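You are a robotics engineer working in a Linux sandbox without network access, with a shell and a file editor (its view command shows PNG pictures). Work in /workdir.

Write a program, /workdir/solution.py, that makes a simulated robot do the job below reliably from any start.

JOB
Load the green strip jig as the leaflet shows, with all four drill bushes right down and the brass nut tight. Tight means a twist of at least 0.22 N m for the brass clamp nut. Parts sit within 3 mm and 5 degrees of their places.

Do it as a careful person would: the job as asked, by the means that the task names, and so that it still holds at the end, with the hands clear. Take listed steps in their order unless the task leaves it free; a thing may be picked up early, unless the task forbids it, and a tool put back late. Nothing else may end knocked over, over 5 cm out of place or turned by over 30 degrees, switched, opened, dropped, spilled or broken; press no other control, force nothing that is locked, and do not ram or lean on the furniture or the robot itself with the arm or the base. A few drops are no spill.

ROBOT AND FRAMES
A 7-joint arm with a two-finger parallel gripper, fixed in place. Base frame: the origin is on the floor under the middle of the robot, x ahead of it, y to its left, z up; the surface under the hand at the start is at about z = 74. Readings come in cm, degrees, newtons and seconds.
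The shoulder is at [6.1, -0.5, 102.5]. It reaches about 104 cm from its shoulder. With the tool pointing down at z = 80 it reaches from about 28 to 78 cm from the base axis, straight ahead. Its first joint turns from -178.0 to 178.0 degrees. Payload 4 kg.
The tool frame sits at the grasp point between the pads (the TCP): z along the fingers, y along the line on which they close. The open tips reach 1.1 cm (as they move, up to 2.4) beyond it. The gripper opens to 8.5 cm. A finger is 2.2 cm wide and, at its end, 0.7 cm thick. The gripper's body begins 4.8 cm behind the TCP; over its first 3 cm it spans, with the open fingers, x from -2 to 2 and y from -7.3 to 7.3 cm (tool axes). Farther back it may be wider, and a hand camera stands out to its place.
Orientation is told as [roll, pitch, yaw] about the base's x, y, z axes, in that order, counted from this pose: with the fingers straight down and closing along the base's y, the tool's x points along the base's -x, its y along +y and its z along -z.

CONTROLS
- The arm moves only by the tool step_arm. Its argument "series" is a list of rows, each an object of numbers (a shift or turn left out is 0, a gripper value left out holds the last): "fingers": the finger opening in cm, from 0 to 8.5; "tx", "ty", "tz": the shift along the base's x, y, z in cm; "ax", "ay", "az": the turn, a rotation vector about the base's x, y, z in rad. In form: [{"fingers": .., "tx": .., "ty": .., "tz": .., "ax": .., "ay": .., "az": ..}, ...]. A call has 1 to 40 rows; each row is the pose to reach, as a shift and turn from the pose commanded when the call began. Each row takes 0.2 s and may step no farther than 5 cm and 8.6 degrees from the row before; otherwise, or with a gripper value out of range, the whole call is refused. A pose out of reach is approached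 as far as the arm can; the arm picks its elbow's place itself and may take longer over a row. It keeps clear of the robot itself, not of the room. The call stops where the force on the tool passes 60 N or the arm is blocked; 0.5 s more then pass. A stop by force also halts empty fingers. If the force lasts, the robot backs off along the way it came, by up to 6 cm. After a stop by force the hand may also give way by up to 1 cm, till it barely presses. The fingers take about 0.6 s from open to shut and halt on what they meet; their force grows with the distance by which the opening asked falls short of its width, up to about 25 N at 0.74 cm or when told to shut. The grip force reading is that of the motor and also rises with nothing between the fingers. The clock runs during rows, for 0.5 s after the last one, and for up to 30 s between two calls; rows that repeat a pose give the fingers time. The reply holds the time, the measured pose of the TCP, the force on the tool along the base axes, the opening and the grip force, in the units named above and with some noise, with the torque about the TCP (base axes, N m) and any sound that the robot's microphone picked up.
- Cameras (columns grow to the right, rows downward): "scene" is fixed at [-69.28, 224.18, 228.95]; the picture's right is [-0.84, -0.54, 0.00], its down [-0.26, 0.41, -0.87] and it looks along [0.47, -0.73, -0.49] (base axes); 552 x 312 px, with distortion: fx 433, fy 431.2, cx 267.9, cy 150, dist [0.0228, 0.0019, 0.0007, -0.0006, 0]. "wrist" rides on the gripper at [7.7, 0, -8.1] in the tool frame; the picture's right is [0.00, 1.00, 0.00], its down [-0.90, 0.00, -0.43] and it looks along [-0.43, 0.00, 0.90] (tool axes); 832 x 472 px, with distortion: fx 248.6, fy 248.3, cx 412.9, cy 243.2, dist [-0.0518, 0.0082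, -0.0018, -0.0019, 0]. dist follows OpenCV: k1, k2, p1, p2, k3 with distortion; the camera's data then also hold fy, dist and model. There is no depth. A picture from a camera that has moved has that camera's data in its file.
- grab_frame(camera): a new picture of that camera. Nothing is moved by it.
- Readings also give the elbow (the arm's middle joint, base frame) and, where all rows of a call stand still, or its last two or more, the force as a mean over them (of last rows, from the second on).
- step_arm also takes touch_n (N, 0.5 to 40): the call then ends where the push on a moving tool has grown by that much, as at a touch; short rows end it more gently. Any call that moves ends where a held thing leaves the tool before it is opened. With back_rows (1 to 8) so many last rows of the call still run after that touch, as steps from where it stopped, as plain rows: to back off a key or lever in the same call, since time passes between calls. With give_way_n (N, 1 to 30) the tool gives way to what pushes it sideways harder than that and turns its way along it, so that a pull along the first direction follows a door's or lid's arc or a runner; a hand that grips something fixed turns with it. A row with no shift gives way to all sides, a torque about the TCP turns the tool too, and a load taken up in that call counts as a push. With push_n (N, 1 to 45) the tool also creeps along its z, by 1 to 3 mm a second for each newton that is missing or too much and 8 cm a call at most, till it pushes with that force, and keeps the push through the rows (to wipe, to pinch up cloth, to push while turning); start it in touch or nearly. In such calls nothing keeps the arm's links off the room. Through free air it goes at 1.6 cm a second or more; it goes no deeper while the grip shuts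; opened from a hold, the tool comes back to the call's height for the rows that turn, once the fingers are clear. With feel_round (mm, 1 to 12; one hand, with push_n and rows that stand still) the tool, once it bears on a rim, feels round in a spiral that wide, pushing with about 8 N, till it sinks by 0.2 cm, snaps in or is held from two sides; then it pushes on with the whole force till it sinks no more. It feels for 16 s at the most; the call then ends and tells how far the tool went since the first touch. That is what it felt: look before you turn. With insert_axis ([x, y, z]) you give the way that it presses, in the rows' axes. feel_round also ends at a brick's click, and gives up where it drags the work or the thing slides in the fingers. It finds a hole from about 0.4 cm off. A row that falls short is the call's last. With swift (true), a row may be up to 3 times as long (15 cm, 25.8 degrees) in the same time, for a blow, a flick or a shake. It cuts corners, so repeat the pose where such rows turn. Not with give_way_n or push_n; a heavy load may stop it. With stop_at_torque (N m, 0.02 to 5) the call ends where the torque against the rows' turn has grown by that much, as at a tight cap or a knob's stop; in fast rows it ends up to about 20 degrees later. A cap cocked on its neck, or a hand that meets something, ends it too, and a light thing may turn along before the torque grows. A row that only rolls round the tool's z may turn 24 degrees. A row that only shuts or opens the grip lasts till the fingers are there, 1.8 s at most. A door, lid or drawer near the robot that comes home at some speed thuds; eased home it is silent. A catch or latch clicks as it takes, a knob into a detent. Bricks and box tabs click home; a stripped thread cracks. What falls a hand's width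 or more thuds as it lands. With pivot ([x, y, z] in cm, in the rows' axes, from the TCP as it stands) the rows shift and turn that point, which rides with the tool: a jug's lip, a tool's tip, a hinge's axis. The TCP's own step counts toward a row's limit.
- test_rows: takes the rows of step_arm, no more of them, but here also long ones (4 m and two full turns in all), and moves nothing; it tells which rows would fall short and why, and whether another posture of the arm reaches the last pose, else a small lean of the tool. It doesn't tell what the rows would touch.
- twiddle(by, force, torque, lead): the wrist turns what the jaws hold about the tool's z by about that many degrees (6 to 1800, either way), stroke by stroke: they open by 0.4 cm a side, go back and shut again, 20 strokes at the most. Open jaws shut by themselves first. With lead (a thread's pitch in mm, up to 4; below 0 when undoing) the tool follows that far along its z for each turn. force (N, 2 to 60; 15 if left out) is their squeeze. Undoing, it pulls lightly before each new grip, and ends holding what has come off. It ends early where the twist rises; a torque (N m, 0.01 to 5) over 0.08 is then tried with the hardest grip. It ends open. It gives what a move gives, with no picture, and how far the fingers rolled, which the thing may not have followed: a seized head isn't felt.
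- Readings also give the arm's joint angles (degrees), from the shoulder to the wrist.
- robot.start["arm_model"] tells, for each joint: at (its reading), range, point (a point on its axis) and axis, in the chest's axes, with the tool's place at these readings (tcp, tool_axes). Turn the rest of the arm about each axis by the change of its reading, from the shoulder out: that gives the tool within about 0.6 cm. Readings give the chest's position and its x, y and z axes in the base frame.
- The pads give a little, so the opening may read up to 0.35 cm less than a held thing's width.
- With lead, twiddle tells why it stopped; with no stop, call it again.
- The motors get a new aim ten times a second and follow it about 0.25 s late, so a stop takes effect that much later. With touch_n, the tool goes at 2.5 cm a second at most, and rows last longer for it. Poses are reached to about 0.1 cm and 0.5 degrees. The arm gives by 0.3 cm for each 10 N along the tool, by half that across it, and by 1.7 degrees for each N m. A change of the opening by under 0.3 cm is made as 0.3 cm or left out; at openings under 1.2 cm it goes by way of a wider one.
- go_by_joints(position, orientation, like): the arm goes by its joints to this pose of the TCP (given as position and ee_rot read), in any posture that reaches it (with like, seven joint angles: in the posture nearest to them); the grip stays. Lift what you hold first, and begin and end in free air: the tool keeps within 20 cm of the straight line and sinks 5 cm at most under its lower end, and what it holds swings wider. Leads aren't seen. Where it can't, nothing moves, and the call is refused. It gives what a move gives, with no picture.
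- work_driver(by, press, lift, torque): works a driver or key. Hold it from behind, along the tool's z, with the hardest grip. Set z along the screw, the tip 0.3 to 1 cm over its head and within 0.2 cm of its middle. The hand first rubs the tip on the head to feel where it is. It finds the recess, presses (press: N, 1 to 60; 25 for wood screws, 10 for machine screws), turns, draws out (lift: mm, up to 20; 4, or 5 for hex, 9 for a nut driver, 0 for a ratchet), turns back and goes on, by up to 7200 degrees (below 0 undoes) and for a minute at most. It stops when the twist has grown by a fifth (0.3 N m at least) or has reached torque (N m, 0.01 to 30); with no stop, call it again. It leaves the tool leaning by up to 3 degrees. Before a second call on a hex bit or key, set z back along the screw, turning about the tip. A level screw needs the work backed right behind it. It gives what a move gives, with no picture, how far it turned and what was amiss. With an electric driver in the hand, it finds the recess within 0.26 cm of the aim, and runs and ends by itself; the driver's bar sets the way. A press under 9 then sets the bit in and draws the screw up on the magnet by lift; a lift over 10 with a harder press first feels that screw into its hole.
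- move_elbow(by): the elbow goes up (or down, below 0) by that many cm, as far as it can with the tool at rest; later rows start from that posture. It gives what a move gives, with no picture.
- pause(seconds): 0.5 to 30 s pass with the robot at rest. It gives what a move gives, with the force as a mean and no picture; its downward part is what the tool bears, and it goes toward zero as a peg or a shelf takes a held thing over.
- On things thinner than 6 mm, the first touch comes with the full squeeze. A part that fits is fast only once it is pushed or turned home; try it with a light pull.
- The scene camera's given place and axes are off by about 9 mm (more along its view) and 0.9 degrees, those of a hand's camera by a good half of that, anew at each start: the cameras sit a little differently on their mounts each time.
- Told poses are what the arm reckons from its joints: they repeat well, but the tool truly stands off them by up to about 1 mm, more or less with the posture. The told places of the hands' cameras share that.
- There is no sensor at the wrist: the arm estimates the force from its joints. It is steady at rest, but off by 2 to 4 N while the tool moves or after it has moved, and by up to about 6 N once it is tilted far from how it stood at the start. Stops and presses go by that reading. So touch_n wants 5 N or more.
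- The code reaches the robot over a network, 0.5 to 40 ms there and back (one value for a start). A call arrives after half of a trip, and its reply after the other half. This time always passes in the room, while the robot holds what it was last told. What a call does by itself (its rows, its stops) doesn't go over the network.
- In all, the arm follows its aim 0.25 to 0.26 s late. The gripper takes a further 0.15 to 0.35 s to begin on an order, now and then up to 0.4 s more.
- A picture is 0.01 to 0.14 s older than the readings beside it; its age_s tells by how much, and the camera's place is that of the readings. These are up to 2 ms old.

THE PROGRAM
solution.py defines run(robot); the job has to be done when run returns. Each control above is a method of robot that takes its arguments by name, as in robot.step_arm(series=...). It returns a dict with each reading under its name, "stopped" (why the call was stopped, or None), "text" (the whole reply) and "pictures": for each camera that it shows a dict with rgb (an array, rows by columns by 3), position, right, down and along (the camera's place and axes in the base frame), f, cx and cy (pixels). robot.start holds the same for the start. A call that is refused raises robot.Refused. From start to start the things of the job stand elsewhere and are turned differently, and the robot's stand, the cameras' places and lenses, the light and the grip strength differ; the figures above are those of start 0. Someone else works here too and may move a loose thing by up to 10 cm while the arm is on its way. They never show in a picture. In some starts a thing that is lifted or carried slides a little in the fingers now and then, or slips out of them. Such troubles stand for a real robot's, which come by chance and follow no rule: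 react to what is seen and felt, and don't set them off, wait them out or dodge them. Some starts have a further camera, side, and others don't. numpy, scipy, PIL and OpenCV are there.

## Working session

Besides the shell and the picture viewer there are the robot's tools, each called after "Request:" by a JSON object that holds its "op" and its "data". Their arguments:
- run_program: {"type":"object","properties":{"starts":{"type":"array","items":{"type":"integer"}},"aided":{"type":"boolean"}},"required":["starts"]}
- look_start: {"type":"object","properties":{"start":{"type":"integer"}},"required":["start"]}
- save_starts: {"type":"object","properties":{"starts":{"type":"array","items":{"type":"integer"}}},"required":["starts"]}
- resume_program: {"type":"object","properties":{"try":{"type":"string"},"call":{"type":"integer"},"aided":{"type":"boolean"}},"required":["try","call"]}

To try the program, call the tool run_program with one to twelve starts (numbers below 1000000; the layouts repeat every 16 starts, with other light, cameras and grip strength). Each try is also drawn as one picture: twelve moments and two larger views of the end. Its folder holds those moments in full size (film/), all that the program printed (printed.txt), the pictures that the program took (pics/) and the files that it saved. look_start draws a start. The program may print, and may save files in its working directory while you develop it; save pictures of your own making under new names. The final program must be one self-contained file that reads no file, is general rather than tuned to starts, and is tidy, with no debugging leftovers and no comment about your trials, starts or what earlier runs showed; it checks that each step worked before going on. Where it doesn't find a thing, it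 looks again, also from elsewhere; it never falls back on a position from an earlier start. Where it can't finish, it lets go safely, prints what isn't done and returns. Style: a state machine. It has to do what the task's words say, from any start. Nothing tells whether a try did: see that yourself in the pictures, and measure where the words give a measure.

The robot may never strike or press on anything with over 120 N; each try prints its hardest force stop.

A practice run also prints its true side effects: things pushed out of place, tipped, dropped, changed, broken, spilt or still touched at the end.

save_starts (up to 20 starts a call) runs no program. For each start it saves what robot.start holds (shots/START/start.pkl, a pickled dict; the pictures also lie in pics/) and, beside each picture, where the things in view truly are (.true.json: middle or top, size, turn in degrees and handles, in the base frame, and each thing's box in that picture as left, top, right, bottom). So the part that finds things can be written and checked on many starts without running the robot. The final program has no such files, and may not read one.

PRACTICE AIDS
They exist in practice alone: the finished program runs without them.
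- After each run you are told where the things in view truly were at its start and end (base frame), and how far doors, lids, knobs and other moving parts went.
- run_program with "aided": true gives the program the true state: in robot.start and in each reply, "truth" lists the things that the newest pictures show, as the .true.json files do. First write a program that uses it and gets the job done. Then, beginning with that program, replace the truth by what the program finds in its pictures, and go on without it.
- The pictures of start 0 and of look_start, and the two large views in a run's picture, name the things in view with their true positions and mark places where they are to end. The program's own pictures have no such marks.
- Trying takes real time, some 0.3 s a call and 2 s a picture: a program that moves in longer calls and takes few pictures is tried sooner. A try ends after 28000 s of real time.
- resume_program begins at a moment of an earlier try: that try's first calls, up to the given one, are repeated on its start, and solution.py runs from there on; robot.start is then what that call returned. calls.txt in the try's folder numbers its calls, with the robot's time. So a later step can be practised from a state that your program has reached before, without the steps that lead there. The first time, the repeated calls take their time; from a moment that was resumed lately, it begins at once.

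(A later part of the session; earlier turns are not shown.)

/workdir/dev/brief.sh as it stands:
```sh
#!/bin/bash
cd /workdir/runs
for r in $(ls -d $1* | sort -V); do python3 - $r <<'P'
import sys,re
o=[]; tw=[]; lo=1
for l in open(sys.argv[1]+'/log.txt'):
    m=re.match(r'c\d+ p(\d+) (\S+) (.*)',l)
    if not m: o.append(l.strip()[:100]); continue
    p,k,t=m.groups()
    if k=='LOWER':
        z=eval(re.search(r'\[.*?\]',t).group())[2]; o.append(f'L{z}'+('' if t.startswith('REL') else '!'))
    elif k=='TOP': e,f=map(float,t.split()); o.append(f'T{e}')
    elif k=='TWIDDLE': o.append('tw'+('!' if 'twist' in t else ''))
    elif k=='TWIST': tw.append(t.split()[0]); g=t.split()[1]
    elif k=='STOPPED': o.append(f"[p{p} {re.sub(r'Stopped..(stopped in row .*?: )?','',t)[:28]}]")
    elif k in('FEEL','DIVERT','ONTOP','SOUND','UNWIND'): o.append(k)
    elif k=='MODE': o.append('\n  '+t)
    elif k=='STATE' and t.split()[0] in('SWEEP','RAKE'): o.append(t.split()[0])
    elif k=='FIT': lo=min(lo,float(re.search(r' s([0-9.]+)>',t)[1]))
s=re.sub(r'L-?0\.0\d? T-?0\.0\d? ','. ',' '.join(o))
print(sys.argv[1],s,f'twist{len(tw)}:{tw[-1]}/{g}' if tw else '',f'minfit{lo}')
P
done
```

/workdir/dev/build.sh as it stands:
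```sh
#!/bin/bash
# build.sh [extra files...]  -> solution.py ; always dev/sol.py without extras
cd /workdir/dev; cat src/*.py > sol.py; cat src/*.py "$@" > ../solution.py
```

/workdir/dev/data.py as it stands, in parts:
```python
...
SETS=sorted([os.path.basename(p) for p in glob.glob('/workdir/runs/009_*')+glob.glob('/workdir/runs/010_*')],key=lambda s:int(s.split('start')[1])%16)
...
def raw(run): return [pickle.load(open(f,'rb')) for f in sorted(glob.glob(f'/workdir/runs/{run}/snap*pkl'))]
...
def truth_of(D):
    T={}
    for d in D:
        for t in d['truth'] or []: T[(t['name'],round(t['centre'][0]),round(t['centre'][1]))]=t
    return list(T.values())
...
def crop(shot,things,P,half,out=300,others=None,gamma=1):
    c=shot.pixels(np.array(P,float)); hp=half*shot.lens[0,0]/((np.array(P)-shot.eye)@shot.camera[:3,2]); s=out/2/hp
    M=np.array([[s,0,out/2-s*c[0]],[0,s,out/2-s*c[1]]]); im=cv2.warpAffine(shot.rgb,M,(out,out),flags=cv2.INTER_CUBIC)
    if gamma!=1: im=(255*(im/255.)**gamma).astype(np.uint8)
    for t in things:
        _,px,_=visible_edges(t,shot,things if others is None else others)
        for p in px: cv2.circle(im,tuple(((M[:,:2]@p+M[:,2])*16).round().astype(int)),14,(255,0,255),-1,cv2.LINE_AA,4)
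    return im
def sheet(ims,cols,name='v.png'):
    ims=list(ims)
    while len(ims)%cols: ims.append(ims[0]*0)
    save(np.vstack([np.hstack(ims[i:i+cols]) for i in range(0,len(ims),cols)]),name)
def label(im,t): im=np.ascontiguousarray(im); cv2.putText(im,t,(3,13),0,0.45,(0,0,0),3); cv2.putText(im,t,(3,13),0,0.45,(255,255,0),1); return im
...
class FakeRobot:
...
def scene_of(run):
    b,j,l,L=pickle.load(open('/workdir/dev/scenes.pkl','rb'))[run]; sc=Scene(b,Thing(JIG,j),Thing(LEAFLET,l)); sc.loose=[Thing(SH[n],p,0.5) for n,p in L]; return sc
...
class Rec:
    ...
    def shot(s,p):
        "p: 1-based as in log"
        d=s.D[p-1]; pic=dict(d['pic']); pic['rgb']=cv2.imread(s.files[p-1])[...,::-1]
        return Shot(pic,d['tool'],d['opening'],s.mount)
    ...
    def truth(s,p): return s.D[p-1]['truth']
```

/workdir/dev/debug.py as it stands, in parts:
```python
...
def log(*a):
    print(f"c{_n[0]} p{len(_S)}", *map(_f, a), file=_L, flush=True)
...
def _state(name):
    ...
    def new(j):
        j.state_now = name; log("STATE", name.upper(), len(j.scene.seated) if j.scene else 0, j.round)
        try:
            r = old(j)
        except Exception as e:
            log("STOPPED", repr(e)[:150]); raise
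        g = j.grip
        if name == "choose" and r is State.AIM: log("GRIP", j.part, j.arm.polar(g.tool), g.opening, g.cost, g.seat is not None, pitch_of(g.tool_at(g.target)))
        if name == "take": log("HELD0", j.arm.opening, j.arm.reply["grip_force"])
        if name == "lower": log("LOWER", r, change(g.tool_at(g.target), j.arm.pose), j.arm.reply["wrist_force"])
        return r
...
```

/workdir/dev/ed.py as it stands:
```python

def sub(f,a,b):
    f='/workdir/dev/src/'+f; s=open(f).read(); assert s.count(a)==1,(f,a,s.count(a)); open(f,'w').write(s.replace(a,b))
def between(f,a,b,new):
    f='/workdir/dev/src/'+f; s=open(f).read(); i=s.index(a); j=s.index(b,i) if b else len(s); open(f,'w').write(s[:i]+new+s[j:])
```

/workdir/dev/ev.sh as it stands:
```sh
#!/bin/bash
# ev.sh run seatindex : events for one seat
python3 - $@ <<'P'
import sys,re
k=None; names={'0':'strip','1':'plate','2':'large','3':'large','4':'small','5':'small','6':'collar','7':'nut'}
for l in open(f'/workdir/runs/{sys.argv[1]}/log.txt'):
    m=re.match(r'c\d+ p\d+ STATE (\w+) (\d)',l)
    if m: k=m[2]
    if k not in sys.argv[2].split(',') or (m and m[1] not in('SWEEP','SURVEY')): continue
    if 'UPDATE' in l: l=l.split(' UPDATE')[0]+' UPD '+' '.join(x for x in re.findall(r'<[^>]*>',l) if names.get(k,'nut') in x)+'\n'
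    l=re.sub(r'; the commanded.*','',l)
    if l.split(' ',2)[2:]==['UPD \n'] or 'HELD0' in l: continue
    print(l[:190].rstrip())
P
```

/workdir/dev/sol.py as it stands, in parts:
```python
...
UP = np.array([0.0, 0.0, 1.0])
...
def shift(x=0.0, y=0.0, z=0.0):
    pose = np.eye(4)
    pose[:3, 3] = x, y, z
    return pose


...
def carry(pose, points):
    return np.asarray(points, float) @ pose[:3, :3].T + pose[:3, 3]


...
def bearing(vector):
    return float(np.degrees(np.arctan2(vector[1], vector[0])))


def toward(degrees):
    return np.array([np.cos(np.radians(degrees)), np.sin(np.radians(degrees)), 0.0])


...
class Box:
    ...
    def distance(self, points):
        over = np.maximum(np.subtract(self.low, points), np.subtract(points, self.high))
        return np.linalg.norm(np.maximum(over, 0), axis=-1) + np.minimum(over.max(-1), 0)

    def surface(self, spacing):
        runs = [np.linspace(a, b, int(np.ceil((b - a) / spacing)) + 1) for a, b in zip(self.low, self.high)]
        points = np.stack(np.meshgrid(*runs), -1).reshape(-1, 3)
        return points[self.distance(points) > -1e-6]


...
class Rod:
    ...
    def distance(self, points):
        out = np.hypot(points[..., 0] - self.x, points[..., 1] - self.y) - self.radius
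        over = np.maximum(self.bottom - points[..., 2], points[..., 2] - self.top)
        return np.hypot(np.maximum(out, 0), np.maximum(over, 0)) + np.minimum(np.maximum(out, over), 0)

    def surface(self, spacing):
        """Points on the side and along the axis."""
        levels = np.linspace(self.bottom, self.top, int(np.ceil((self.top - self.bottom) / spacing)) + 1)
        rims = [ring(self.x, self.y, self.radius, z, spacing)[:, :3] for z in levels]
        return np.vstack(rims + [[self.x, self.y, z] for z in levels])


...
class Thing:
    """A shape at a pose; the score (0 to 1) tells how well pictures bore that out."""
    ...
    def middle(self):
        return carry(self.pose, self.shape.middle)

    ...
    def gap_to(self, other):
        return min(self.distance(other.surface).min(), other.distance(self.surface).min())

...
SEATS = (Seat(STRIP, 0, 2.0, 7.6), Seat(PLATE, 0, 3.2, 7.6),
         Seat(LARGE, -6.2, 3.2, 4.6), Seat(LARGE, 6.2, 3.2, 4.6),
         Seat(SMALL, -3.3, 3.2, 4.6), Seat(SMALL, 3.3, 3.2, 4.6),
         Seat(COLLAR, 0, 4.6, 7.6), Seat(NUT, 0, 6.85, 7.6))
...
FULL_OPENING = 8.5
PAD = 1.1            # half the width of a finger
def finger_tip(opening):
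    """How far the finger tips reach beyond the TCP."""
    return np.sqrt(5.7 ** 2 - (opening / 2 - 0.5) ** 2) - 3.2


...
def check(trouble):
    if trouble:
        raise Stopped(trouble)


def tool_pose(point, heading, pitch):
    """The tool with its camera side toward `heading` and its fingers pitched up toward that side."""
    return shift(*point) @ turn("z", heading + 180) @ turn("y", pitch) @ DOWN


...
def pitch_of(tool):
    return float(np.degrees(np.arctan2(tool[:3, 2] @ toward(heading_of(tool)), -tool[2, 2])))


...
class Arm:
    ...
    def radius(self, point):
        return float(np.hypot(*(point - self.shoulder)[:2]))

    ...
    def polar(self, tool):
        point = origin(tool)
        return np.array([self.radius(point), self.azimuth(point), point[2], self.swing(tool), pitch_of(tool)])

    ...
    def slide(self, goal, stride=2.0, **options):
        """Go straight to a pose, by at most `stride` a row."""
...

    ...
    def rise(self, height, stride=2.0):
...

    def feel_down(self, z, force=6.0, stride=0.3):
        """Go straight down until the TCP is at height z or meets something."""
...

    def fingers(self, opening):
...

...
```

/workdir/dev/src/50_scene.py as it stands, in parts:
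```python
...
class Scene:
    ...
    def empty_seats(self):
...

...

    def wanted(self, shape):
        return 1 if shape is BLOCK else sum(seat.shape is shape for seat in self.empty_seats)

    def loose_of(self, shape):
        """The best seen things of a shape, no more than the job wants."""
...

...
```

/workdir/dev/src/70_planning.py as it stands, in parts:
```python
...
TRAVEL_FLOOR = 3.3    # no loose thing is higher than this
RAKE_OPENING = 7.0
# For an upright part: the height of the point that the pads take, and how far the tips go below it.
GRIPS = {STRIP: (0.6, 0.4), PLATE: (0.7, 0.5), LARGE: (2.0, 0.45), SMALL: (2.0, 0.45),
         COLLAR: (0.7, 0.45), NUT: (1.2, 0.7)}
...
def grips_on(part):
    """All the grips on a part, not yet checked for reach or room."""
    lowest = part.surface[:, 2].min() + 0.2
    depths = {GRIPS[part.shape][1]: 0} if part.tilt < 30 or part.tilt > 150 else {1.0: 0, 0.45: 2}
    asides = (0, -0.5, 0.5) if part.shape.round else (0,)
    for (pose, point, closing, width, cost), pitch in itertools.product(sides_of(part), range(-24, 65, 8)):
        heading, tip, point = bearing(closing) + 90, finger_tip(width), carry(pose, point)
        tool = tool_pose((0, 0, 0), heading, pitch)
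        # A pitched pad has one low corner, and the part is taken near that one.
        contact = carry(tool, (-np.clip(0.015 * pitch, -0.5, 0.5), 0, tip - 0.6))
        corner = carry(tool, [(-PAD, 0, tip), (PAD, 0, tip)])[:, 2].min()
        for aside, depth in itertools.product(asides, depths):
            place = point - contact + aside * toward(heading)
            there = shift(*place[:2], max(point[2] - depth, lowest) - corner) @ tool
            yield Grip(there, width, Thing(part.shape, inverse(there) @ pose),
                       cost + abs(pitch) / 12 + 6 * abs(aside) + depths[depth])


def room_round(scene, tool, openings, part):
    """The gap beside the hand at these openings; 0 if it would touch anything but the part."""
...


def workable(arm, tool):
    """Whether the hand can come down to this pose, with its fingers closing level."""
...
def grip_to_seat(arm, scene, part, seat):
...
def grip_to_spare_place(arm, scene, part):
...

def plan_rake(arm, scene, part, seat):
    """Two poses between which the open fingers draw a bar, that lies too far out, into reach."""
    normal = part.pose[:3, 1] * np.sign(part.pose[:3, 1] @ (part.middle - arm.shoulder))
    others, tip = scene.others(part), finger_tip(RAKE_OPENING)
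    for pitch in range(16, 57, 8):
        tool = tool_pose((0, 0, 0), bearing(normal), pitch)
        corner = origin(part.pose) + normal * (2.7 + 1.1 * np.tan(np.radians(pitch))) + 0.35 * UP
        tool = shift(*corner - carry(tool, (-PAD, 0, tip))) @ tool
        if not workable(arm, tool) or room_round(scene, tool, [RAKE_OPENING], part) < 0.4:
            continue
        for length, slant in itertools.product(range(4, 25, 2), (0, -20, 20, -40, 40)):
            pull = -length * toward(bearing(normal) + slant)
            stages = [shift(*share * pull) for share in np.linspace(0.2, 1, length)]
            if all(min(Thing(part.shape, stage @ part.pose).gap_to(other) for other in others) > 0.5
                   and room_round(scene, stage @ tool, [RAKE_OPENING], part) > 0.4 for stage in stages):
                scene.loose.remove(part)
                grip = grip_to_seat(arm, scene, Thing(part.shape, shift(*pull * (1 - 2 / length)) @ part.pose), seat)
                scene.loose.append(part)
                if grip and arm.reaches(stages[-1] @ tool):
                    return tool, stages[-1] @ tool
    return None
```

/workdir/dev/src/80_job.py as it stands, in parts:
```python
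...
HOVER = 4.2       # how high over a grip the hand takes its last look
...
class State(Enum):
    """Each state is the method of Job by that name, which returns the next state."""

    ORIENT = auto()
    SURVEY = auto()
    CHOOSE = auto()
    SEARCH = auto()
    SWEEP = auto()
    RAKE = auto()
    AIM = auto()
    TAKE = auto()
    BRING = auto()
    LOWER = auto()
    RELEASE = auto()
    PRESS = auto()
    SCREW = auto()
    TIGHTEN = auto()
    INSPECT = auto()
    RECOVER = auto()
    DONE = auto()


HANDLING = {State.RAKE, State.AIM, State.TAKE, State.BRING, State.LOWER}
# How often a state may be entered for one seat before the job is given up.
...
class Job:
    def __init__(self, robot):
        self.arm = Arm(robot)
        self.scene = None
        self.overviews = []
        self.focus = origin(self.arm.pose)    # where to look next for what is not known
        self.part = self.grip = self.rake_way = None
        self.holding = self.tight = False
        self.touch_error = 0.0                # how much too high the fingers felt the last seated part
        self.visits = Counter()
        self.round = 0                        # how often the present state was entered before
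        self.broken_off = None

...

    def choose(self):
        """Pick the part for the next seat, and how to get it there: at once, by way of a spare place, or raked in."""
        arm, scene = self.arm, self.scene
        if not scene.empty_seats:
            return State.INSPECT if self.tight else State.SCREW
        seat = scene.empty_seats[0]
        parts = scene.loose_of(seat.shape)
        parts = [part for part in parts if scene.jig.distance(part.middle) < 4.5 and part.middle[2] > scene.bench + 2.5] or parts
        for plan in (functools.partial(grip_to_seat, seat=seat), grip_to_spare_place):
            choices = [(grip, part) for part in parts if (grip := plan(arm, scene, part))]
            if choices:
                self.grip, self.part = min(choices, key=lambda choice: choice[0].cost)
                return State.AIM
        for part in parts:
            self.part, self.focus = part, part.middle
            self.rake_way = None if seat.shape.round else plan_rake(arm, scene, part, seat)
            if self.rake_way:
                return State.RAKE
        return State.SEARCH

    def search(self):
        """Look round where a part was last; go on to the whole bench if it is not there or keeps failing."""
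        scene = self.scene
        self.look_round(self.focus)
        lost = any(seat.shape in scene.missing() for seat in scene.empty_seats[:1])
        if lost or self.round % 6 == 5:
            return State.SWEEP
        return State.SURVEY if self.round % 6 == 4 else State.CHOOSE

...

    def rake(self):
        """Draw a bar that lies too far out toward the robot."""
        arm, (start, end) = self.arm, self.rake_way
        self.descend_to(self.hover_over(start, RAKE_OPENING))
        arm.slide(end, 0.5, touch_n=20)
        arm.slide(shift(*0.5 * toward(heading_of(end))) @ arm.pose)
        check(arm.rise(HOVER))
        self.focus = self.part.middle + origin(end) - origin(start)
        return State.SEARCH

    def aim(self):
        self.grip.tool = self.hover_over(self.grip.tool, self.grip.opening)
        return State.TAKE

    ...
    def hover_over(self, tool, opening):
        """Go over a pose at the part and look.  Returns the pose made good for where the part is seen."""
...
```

```bash
cd /workdir/dev; ./ev.sh 020_start2 1 | head -50; ./brief.sh 020
```

```text
c63 p20 AIM True <blue plate [57.03, 57.47, 74.76] y150.8 t0.0 s0.53> 0.44 [0.0, 0.0, 0.0]
c78 p24 UPD <blue plate [54.43, 52.86, 74.76] y150.7 t0.0 s0.52>
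c78 p24 GRIP <blue plate [54.43, 52.86, 74.76] y150.7 t0.0 s0.52> [71.67, 47.62, 76.69, -76.9, 8.0] 5.80 1.37 True 8.00
c81 p25 AIM True <blue plate [54.43, 52.89, 74.76] y150.0 t0.0 s0.52> 0.49 [0.01, 0.03, 0.0]
c86 p26 FIT <blue plate [54.36, 52.89, 74.76] y150.3 t0.0 s0.48> [-0.07, -0.0, 0.0]
c88 p26 STOPPED Stopped('stopped in row 17: the held thing left the tool
c98 p30 UPD <blue plate [68.46, 24.73, 74.76] y94.6 t0.0 s0.48>
c107 p34 UPD <blue plate [68.44, 24.75, 74.76] y94.5 t0.0 s0.45>
c116 p38 UPD <blue plate [68.43, 24.75, 74.76] y94.6 t0.0 s0.45>
c125 p42 UPD <blue plate [68.44, 24.73, 74.76] y94.5 t0.0 s0.44>
c125 p42 STATE SURVEY 1 0
c152 p54 UPD <blue plate [68.52, 24.78, 74.74] y94.6 t0.0 s0.45>
c161 p58 UPD <blue plate [68.48, 24.75, 74.74] y94.7 t0.0 s0.43>
c161 p58 STATE SWEEP 1 0
c170 p62 UPD <blue plate [68.49, 24.75, 74.74] y94.6 t0.0 s0.50>
c179 p66 UPD <blue plate [68.45, 24.73, 74.74] y94.6 t0.0 s0.44>
c188 p70 UPD <blue plate [68.46, 24.75, 74.74] y94.5 t0.0 s0.47>
c197 p74 UPD <blue plate [68.45, 24.75, 74.74] y94.5 t0.0 s0.47>
c206 p78 UPD <blue plate [68.46, 24.75, 74.74] y94.5 t0.0 s0.45>
c215 p82 UPD <blue plate [68.45, 24.74, 74.74] y94.5 t0.0 s0.45>
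c215 p82 STATE SURVEY 1 1
c242 p94 UPD <blue plate [68.53, 24.78, 74.74] y94.7 t0.0 s0.43>
c251 p98 UPD <blue plate [68.47, 24.74, 74.74] y94.5 t0.0 s0.46>
c251 p98 STATE SWEEP 1 1
c260 p102 UPD <blue plate [68.48, 24.76, 74.74] y94.5 t0.0 s0.50>
c269 p106 UPD <blue plate [68.63, 24.78, 74.74] y94.6 t0.0 s0.47>
c274 p108 UPD <blue plate [68.63, 24.78, 74.74] y94.6 t0.0 s0.47>
c283 p112 UPD <blue plate [68.57, 24.83, 74.74] y94.9 t0.0 s0.41>
c288 p114 UPD <blue plate [68.57, 24.83, 74.74] y94.9 t0.0 s0.41>
c297 p118 UPD <blue plate [68.57, 24.83, 74.74] y94.9 t0.0 s0.41>
c302 p120 UPD <blue plate [68.57, 24.83, 74.74] y94.9 t0.0 s0.41>
c311 p124 UPD <blue plate [68.57, 24.83, 74.74] y94.9 t0.0 s0.41>
c316 p126 UPD <blue plate [68.57, 24.83, 74.74] y94.9 t0.0 s0.41>
c325 p130 UPD <blue plate [68.57, 24.83, 74.74] y94.9 t0.0 s0.41>
c337 p135 UPD <blue plate [68.57, 24.83, 74.74] y94.9 t0.0 s0.41>
c342 p137 UPD <blue plate [68.57, 24.83, 74.74] y94.9 t0.0 s0.41>
c347 p139 UPD <blue plate [68.57, 24.83, 74.74] y94.9 t0.0 s0.41>
c357 p143 UPD <blue plate [68.47, 24.76, 74.74] y94.5 t0.0 s0.44>
c366 p147 UPD <blue plate [68.46, 24.78, 74.74] y94.5 t0.0 s0.45>
c375 p151 UPD <blue plate [68.46, 24.76, 74.74] y94.6 t0.0 s0.44>
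c384 p155 UPD <blue plate [68.57, 24.76, 74.74] y94.6 t0.0 s0.41>
020_start2 L-0.11 T-0.06 RAKE [p26 the held thing left the tool] SWEEP SWEEP  minfit0.48
020_start4 . . 
  bench . 
  block ONTOP . 
  bench . [p51 it lies elsewhere')] c224 p51 UNWIND 
  jig L0.06 [p64 the held thing left the tool] L-0.3 c300 p72 UNWIND . 
  bench . 
  jig . tw T-0.39 tw T-0.47 tw! T-0.11 twist2:0.43/34.60 minfit0.2
020_start5 [p17 something has moved')] . FEEL . 
  bench . 
  block L-0.1 . 
  bench L-0.29 L0.1 T0.04 
  jig L0.05 L-0.31 L0.24 T0.05 
  bench . 
  jig ONTOP SWEEP ONTOP L0.07 . tw T-0.36 tw T-0.41 tw! T-0.09 twist3:0.31/39.30 minfit0.36
020_start7 [p17 something has moved')] . RAKE L-0.1 T0.05 
  jig ONTOP SWEEP L0.01 T0.1 
  block L0.05 L0.07 T0.12 
  jig [p63 the held thing left the tool] L-0.11 L0.14 T0.1 
  jig L0.0 L0.27 T0.1 
  jig ONTOP SWEEP SWEEP  minfit0.3
020_start11 L0.18 T0.18 L0.06 T0.17 
  jig L0.07 T0.22 
  jig L-0.03 L0.07 L0.09 T0.21 
  block L0.14 T0.19 
  jig L-0.03 L0.29 T0.16 
  bench L0.05 T0.1 
  bench L0.05 T0.2 tw T-0.18 tw T-0.31 tw! T0.05 twist1:0.39/28.40 minfit0.42
020_start14 . [p20 something has moved')] . 
  jig ONTOP . 
  jig ONTOP . 
  jig ONTOP L-0.15 T0.04 
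  bench . 
  jig L0.12 T-0.01 
  bench L-0.03 L0.19 T0.08 tw T-0.35 tw T-0.42 tw! T-0.12 twist1:0.52/38.20 minfit0.36
```

View /workdir/runs/020_start2/film.png

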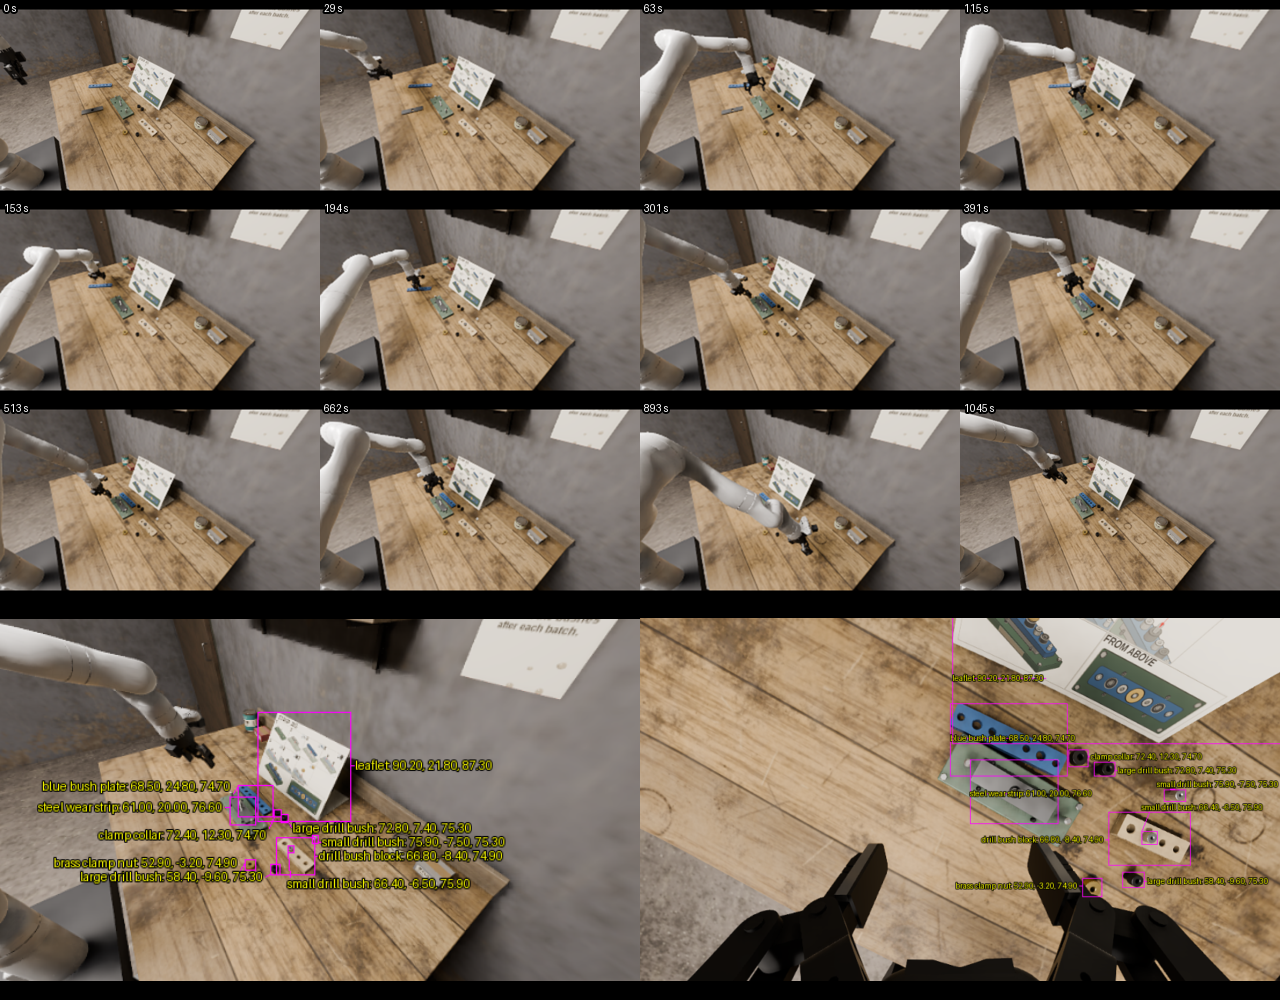

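```bash
cd /workdir/runs; for r in 012* 013* 016*; do n=$(grep -c "held thing left" $r/moves.txt 2>/dev/null); [ "$n" != 0 ] && echo $r $n; done; ls -d 012* 013* 016* | wc -l; cd ../dev; ./ev.sh 020_start7 6 | head -14
cat > cfg.py <<'P'

def run(robot):
    a=Arm(robot)
    def plate():
        t=[x for x in robot.grab_frame(camera="wrist")["truth"] if "plate" in x["name"]]; print([(x["centre"],x["yaw"],x["tilt"]) for x in t])
    P=np.array([68.47,24.75,75.46])
    for opening,force,step in ((8.5,6,(3,0,0)),(0,6,(-1.5,0,0)),(8.5,10,(0,4,0))):
        a.fingers(opening)
        tool=tool_pose(P+finger_tip(max(opening,0.0))*UP,4.6,0)
        a.slide(shift(z=7)@tool); a.slide(shift(z=1)@tool)
        print(a.feel_down(tool[2,3]-0.6,force,0.15), a.pose[2,3]-tool[2,3], a.reply["wrist_force"])
        print(a.slide(shift(*step)@a.pose,0.4), a.reply["wrist_force"], a.reply["position"])
        a.rise(6); plate(); P+=step
P
./build.sh cfg.py
```

```text
012_start6 2
013_start14 1
013_start34 1
013_start7 1
22
c342 p85 GRIP <collar [19.71, -54.59, 74.72] y0.1 t0.0 s0.60> [56.29, -75.89, 76.7, 0.98, 0.0] 4.60 0.22 True 0.00
c345 p86 AIM True <collar [19.74, -54.61, 74.72] y0.3 t0.0 s0.60> 0.64 [0.03, -0.02, 0.0]
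c350 p87 FIT <collar [19.65, -54.62, 74.72] y105.5 t0.0 s0.57> [-0.09, -0.0, 0.0]
c351 p87 MODE jig
c354 p87 INJECT <collar [25.87, -57.62, 81.32] y180.0 t0.0 s0.00>
c364 p91 ONTOP []
c364 p91 UPD <collar [25.8, -57.57, 76.72] y0.1 t0.0 s0.55>
c373 p95 UPD <collar [25.8, -57.59, 76.72] y0.2 t0.0 s0.60>
c382 p99 UPD <collar [25.8, -57.57, 76.72] y0.2 t0.0 s0.60>
c391 p103 UPD <collar [25.79, -57.58, 76.72] y0.3 t0.0 s0.60>
c400 p107 UPD <collar [25.79, -57.57, 76.72] y0.4 t0.0 s0.59>
c400 p107 STATE SURVEY 6 0
c427 p119 UPD <collar [25.79, -57.57, 76.74] y0.4 t0.0 s0.54>
c436 p123 UPD <collar [25.81, -57.58, 76.74] y0.5 t0.0 s0.59>
```

Request:
{"op": "resume_program", "data": {"try": "020_start2", "call": 98, "aided": true}}

```text
start 2: the program ran to its end; ended at 257 s after 21 calls; force stops 0; side effects: none; picture: runs/021_start2/film.png
truly, at the start (base frame, cm): steel wear strip middle [41.8, 29.3, 74.6], turned 164.0 degrees; blue bush plate middle [57.0, 57.5, 74.7], turned -29.0 degrees; large drill bush middle [72.8, 7.4, 75.3], turned 135.0 degrees; large drill bush middle [58.4, -9.6, 75.3], turned -62.0 degrees; small drill bush middle [66.4, -6.5, 75.9], turned 115.0 degrees; small drill bush middle [75.9, -7.5, 75.3], turned 74.0 degrees; clamp collar middle [72.4, 12.3, 74.7], turned 174.0 degrees; brass clamp nut middle [52.9, -3.2, 74.9], turned 116.0 degrees
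truly, at the end (base frame, cm): steel wear strip middle [61.0, 20.0, 76.6], turned 90.0 degrees; blue bush plate middle [68.1, 28.5, 74.7], turned -86.0 degrees; large drill bush middle [72.8, 7.4, 75.3], turned 135.0 degrees; large drill bush middle [58.4, -9.6, 75.3], turned -62.0 degrees; small drill bush middle [66.4, -6.5, 75.9], turned 115.0 degrees; small drill bush middle [75.9, -7.5, 75.3], turned 74.0 degrees; clamp collar middle [72.4, 12.3, 74.7], turned 174.0 degrees; brass clamp nut middle [52.9, -3.2, 74.9], turned 116.0 degrees; leaflet middle [90.2, 21.8, 87.3], turned -84.0 degrees; drill bush block middle [66.8, -8.4, 74.9], turned -83.0 degrees
stopped in row 12: the force on the tool changed by as much as was asked; the commanded pose now lies on the row's line, as far along as the tool got -0.10272640637624875 [-1.2, -0.8, 1.6]
None [-1.8, -2.8, -3.3] [71.51, 24.78, 76.47]
[]
None -0.1880278266313553 [-4.0, -1.5, 5.2]
None [0.7, 0.0, 2.6] [70.25, 24.71, 77.73]
[([68.0, 24.8, 74.7], -86.0, 180)]
None -0.13272640637624988 [-5.1, -1.9, 7.3]
None [-3.2, -4.1, 6.5] [70.07, 28.62, 76.43]
[([68.1, 28.5, 74.7], -86.0, 180)]
```

```bash
cd /workdir/dev; cat > x1.py <<'P'
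from data import *
import json
for run in SETS:
    T=truth_of(raw(run)); print(run,[(t['name'].split()[-1],t['tilt']) for t in T if t.get('tilt',0)>5 and t['name']!='leaflet'])
R=Rec('020_start2'); ims=[]
print([t for t in R.truth(28) if 'plate' in t['name']])
for p,c in ((22,(54.4,52.9,75)),(25,(54.4,52.9,75)),(28,(68.5,24.8,75)),(29,(68.5,24.8,75))):
    ims.append(label(crop(R.shot(p),[],c,12,560,gamma=0.7),str(p)))
sheet(ims,2)
P
python3 x1.py
```

```text
010_start16 []
010_start17 []
010_start18 []
010_start19 []
009_start4 []
009_start5 [('bush', 90)]
010_start22 []
009_start7 []
009_start8 [('bush', 72)]
010_start25 []
010_start26 []
009_start11 [('bush', 72)]
010_start28 []
009_start13 []
010_start30 []
010_start31 []
[{'name': 'blue bush plate', 'centre': [68.5, 24.8, 74.7], 'size': [21.2, 4.0, 1.4], 'yaw': -85.0, 'tilt': 180, 'foot_top_z': [74.0, 75.4]}]
```

View /workdir/dev/v.png

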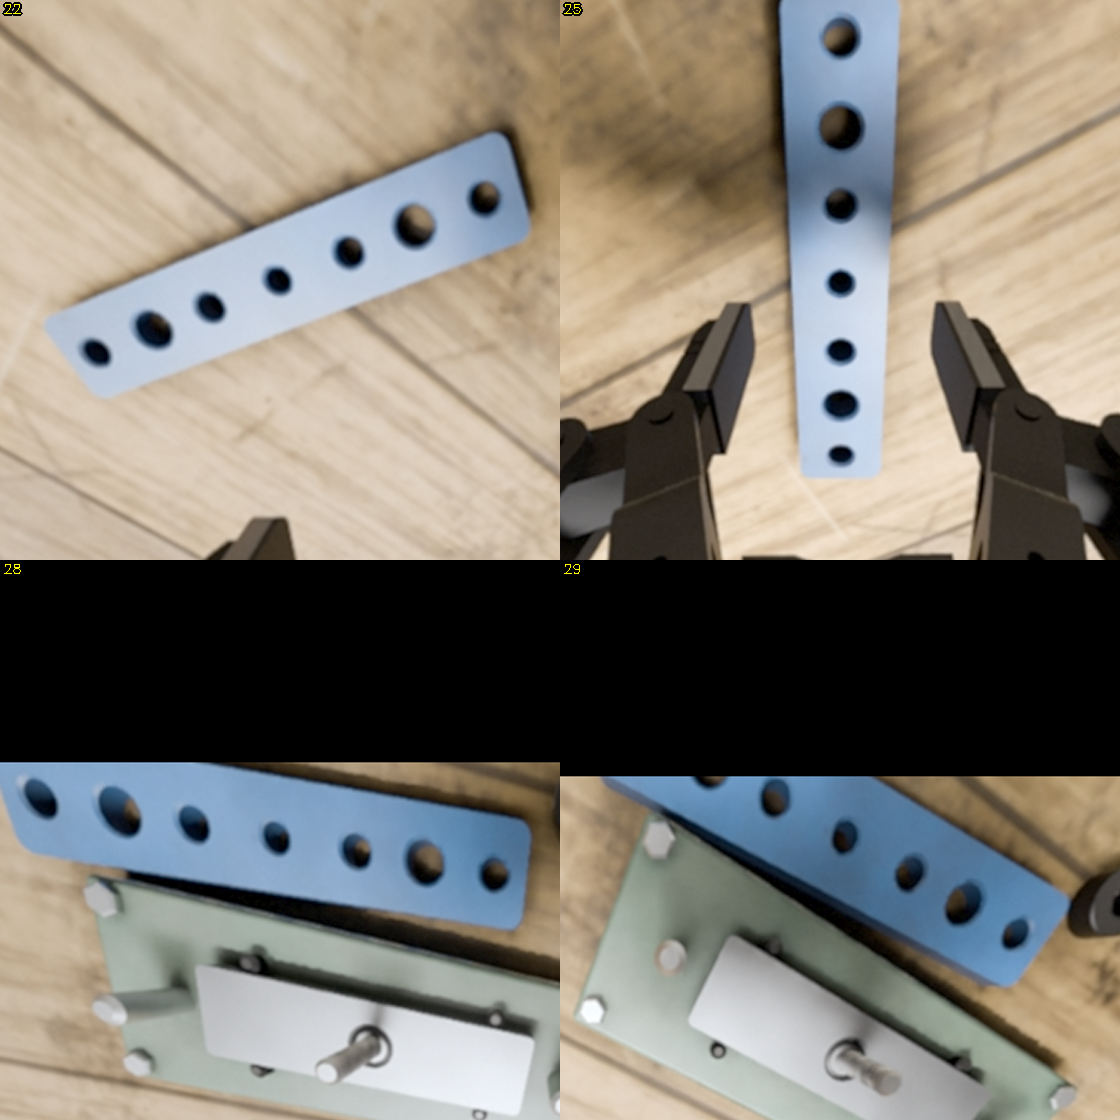

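```bash
cd /workdir/dev; cp -r src src_before_drag; cat > x2.py <<'P'
from ed import *
sub('70_planning.py','RAKE_OPENING = 7.0\n','')
sub('70_planning.py','''    depths = {GRIPS[part.shape][1]: 0} if part.tilt''','''    depths = {GRIPS[part.shape][1]: 0, 0.05: 5} if part.tilt''')
between('70_planning.py','def plan_rake(',None,'''def presses_on(part, opening):
    """The poses at which the finger tips bear on a part from above, the most upright first."""
    top = part.surface[np.linalg.norm((part.surface - part.middle)[:, :2], axis=1) < opening / 2 + 2.5, 2].max()
    headings = bearing(part.pose[:3, 0]) + np.arange(90, 450, 30 if part.shape.round else 180)
    for pitch, heading in itertools.product(range(0, 57, 8), headings):
        tool = tool_pose((0, 0, 0), heading, pitch)
        yield shift(*part.middle[:2], top) @ shift(*-carry(tool, (-PAD * np.sign(pitch), 0, finger_tip(opening)))) @ tool


def plan_drag(arm, scene, part):
    """How to draw a part into the open and well into reach by pressing on it: the opening, the pose and the shift."""
    def gap(pull):
        return min(Thing(part.shape, shift(*pull + 0.3 * UP) @ part.pose).gap_to(other) for other in others)

    def fits(tool):
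        return workable(arm, tool) and room_round(scene, tool, [opening], part) > 0.3

    def merit(pull):
        room = min(part.shape.width / 2 + 3, *(other.distance(part.middle + pull) for other in others))
        return room - 0.05 * np.linalg.norm(pull) - 0.2 * max(abs(arm.radius(part.middle + pull) - 57) - 11, 0)

    others, opening = scene.others(part), 0.0 if part.shape.round else FULL_OPENING
    tool = next(filter(fits, presses_on(part, opening)), None)
    if tool is None:
        return None
    least, pulls = min(gap(0 * UP), 0.5) - 0.15, []
    for direction in range(0, 360, 20):
        stages = (length * toward(direction) for length in range(1, 20))
        pulls += itertools.takewhile(lambda pull: gap(pull) > least and fits(shift(*pull) @ tool), stages)
    return (opening, tool, max(pulls, key=merit)) if pulls else None
''')
s=open('src/80_job.py').read().replace('State.RAKE','State.DRAG').replace('RAKE = auto','DRAG = auto').replace('self.rake_way = None\n','self.drag_plan = None\n'); open('src/80_job.py','w').write(s)
between('80_job.py','    def choose(self):','    def search(self):','''    def choose(self):
        """Pick the part for the next seat, and how to get it there: at once, by way of a spare place, or dragged first."""
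        arm, scene = self.arm, self.scene
        if not scene.empty_seats:
            return State.INSPECT if self.tight else State.SCREW
        seat = scene.empty_seats[0]
        parts = scene.loose_of(seat.shape)
        parts = list(filter(scene.on_jig, parts)) or parts
        for plan in (functools.partial(grip_to_seat, seat=seat), grip_to_spare_place):
            choices = [(grip, part) for part in parts if (grip := plan(arm, scene, part))]
            if choices:
                self.grip, self.part = min(choices, key=lambda choice: choice[0].cost)
                return State.AIM
        for part in parts:
            self.part, self.focus, self.drag_plan = part, part.middle, plan_drag(arm, scene, part)
            if self.drag_plan:
                return State.DRAG
        return State.SEARCH

''')
between('80_job.py','    def rake(self):','    def aim(self):','''    def drag(self):
        """Press on a part that lies too far out or too close to other things, and draw it along."""
        arm, (opening, tool, pull) = self.arm, self.drag_plan
        tool = self.hover_over(tool, opening)
        check(arm.slide(shift(z=1.5) @ tool, 0.45, touch_n=8))
        check(not arm.feel_down(tool[2, 3] - 1.0, 8, 0.15) and "nothing is felt")
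        check(arm.rise(-0.25))
        arm.slide(shift(*pull) @ arm.pose, 0.5, touch_n=25)
        self.focus = self.part.middle + pull
        check(arm.rise(HOVER, 0.7))
        return State.SEARCH

''')
sub('50_scene.py','''    def wanted(self, shape):''','''    def on_jig(self, thing):
        return self.jig.distance(thing.middle) < 4.5 and thing.middle[2] > self.bench + 2.5

    def wanted(self, shape):''')
P
python3 x2.py; grep -n -i rake src/*; sed -i 's/"RAKE"/"DRAG"/' debug.py; sed -i "s/'RAKE'/'DRAG'/" brief.sh
python3 - <<'P'
s=open('/workdir/dev/debug.py').read()
s=s.replace('''        if name == "take"''','''        if name == "choose" and r is State.DRAG: log("DRAGPLAN", j.part, j.arm.polar(j.drag_plan[1]), j.drag_plan[2])
        if name == "take"''')
open('/workdir/dev/debug.py','w').write(s)
P
cat > x1.py <<'P'
from data import *
for run,p,seat in (('020_start2',31,1),('020_start2',20,1),('020_start7',95,6)):
    R=Rec(run); sc=R.scene(p); arm=Arm(FakeRobot()); part=sc.loose_of(SEATS[seat].shape)[0]
    t=time.time(); g=grip_to_seat(arm,sc,part,SEATS[seat]); t1=time.time()-t
    t=time.time(); d=plan_drag(arm,sc,part); print(run,part.middle.round(1),g and (g.cost,g.opening,arm.polar(g.tool).round(1)),f'{t1:.1f}s',d and (arm.polar(d[1]).round(1),d[2].round(1)),f'{time.time()-t:.1f}s')
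for run in SETS:
    sc=scene_of(run)
    for seat in SEATS[:2]:
        part=sc.loose_of(seat.shape)[0]
        if arm.radius(part.middle)>70:
            g=grip_to_seat(arm,sc,part,seat) ; g2=g or grip_to_spare_place(arm,sc,part); d=plan_drag(arm,sc,part); print(run,seat.shape.name,round(arm.radius(part.middle)),bool(g),bool(g2),d and (arm.polar(d[1]).round(1),d[2].round(1)))
P
python3 x1.py
```

```text
020_start2 [68.5 24.7 74.8] (np.float64(14.6308637549888), np.float64(4.7), array([ 66.5,  19.4,  77.3,  75.2, -24. ])) 8.6s (array([ 67.2,  21.6,  76.6, -17. ,   0. ]), array([2., 0., 0.])) 0.6s
020_start2 [57.  57.5 74.8] None 0.0s (array([77.6, 48.5, 76.8, 12.2, 16. ]), array([-6.9, -5.8,  0. ])) 1.4s
020_start7 [ 25.8 -57.6  76.7] (np.float64(7.409936862816981), np.float64(4.6), array([ 60.9, -71. ,  79.1, -18.9,   0. ])) 28.8s (array([  60.9,  -71. ,   79.9, -108.9,    0. ]), array([1. , 5.9, 0. ])) 1.8s
010_start16 blue plate 82 True True None
010_start17 blue plate 70 True True (array([70.1, 32.4, 76.5, 24.5,  0. ]), array([-1.5, -1.3,  0. ]))
010_start18 blue plate 77 False False (array([77.6, 48.6, 76.7, 12.2, 16. ]), array([-6.9, -5.8,  0. ]))
010_start19 blue plate 81 False False (array([ 81.8,  39.2,  76.9, -16.9,  24. ]), array([-10. ,  -8.4,   0. ]))
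009_start5 blue plate 79 True True (array([ 79.5,  21.4,  77. , -51.5,  32. ]), array([-13.,   0.,   0.]))
010_start22 steel strip 78 True True None
009_start7 blue plate 85 True True (array([ 85.5, -45.1,  77. , -36.9,  40. ]), array([-4. ,  6.9,  0. ]))
009_start8 blue plate 72 True True (array([ 72.9,  25.3,  76.7, -44.7,   8. ]), array([ 0.3, -2. ,  0. ]))
010_start25 blue plate 70 True True (array([ 70.3,  36.3,  76.6, -21.7,   0. ]), array([-3.,  0.,  0.]))
009_start11 steel strip 73 True True (array([ 73.8,  45.8,  76.5, -25.3,   8. ]), array([-3.8, -3.2,  0. ]))
010_start28 blue plate 75 True True (array([ 76.1,  28.9,  76.8, -27.7,  16. ]), array([-1.4, -7.9,  0. ]))
009_start13 blue plate 86 True True None
010_start30 blue plate 76 True True (array([ 77. ,  16.1,  76.8, -23.9,  16. ]), array([-3.8, -3.2,  0. ]))
```

```bash
cd /workdir/dev; cat > x2.py <<'P'
from ed import *
sub('70_planning.py','''    depths = {GRIPS[part.shape][1]: 0, 0.05: 5} if part.tilt < 30 or part.tilt > 150 else {1.0: 0, 0.45: 2}
    asides = (0, -0.5, 0.5) if part.shape.round else (0,)
''','''    depths, asides = {GRIPS[part.shape][1]: 0}, (0,)
    if part.shape.round:
        depths, asides = {1.0: 0, 0.45: 2} if 30 < part.tilt < 150 else depths | {0.05: 5}, (0, -0.5, 0.5)
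''')
P
python3 x2.py
cat > x1.py <<'P'
from data import *
import cProfile,pstats
arm=Arm(FakeRobot())
for run,p,seat in (('020_start2',31,1),('020_start7',95,6)):
    R=Rec(run); sc=R.scene(p); part=sc.loose_of(SEATS[seat].shape)[0]
    pr=cProfile.Profile(); pr.enable()
    t=time.time(); g=grip_to_seat(arm,sc,part,SEATS[seat]); t1=time.time()-t; pr.disable()
    print(run,part.middle.round(1),g and (g.cost,g.opening,arm.polar(g.tool).round(1)),f'{t1:.1f}s')
pstats.Stats(pr).sort_stats('cumtime').print_stats(12)
for run in SETS:
    sc=scene_of(run)
    for seat in SEATS[:2]:
        part=sc.loose_of(seat.shape)[0]
        if arm.radius(part.middle)>70:
            g=grip_to_seat(arm,sc,part,seat) ; g2=g or grip_to_spare_place(arm,sc,part); d=plan_drag(arm,sc,part); print(run,seat.shape.name,round(arm.radius(part.middle)),g and (round(g.cost,1),round(pitch_of(g.tool))),bool(g2),d and (arm.polar(d[1]).round(1),d[2].round(1)))
P
python3 x1.py | cut -c1-170; grep -h -B1 -A3 "STATE RAKE" ../runs/020_start7/log.txt | cut -c1-200
```

```text
020_start2 [68.5 24.7 74.8] None 4.2s
020_start7 [ 25.8 -57.6  76.7] (np.float64(7.409936862816981), np.float64(4.6), array([ 60.9, -71. ,  79.1, -18.9,   0. ])) 31.9s
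         1818984 function calls (1811715 primitive calls) in 31.874 seconds

   Ordered by: cumulative time
   List reduced from 172 to 12 due to restriction <12>

   ncalls  tottime  percall  cumtime  percall filename:lineno(function)
        1    0.001    0.001   31.874   31.874 /workdir/dev/sol.py:1207(grip_to_seat)
        1    0.022    0.022   31.873   31.873 /workdir/dev/sol.py:1176(choose_grip)
      547    0.003    0.000   30.945    0.057 /workdir/dev/sol.py:1178(widest)
     3857    0.755    0.000   30.924    0.008 /workdir/dev/sol.py:835(clearance)
11050/3853    0.033    0.000   30.892    0.008 {built-in method builtins.min}
     1642    0.009    0.000   30.681    0.019 /workdir/dev/sol.py:1158(room_round)
2419/2347    0.003    0.000   30.651    0.013 {built-in method builtins.max}
     2188    0.011    0.000   30.647    0.014 /workdir/dev/sol.py:1184(<genexpr>)
     4926    0.020    0.000   30.401    0.006 /workdir/dev/sol.py:1161(<genexpr>)
     7714    0.044    0.000   28.089    0.004 /workdir/dev/sol.py:840(<genexpr>)
     3857    0.090    0.000   27.823    0.007 /workdir/dev/sol.py:230(distance)
     3857    0.395    0.000   27.248    0.007 /workdir/dev/sol.py:199(distance)


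010_start16 blue plate 82 (3.3, 24) True None
010_start17 blue plate 70 (0.3, 0) True (array([70.1, 32.4, 76.5, 24.5,  0. ]), array([-1.5, -1.3,  0. ]))
010_start18 blue plate 77 None False (array([77.6, 48.6, 76.7, 12.2, 16. ]), array([-6.9, -5.8,  0. ]))
010_start19 blue plate 81 None False (array([ 81.8,  39.2,  76.9, -16.9,  24. ]), array([-10. ,  -8.4,   0. ]))
009_start5 blue plate 79 (3.3, 24) True (array([ 79.5,  21.4,  77. , -51.5,  32. ]), array([-13.,   0.,   0.]))
010_start22 steel strip 78 (2.3, 16) True None
009_start7 blue plate 85 None False (array([ 85.5, -45.1,  77. , -36.9,  40. ]), array([-4. ,  6.9,  0. ]))
009_start8 blue plate 72 (1.2, 0) True (array([ 72.9,  25.3,  76.7, -44.7,   8. ]), array([ 0.3, -2. ,  0. ]))
010_start25 blue plate 70 (0.3, 0) True (array([ 70.3,  36.3,  76.6, -21.7,   0. ]), array([-3.,  0.,  0.]))
009_start11 steel strip 73 (1.2, 8) True (array([ 73.8,  45.8,  76.5, -25.3,   8. ]), array([-3.8, -3.2,  0. ]))
010_start28 blue plate 75 (3.1, 16) True (array([ 76.1,  28.9,  76.8, -27.7,  16. ]), array([-1.4, -7.9,  0. ]))
009_start13 blue plate 86 (4.3, 32) True None
010_start30 blue plate 76 (4.3, 32) True (array([ 77. ,  16.1,  76.8, -23.9,  16. ]), array([-3.8, -3.2,  0. ]))
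c73 p24 STATE CHOOSE 1 0
c73 p24 STATE RAKE 1 0
c76 p25 AIM True <blue plate [66.29, -60.51, 74.72] y8.1 t0.0 s0.49> 0.52 [0.0, 0.0, 0.0]
c82 p25 STATE SEARCH 1 0
c91 p29 UPDATE 74.02 <jig [35.04, -61.06, 77.82] y-0.0 t0.0 s0.40> [<bush block [4.63, -66.45, 74.97] y-178.5 t0.0 s0.48> <large bush [10.08, -66.31, 75.92] y-178.5 t0.0 s0.53> <collar [19.76, -54.6, 
```

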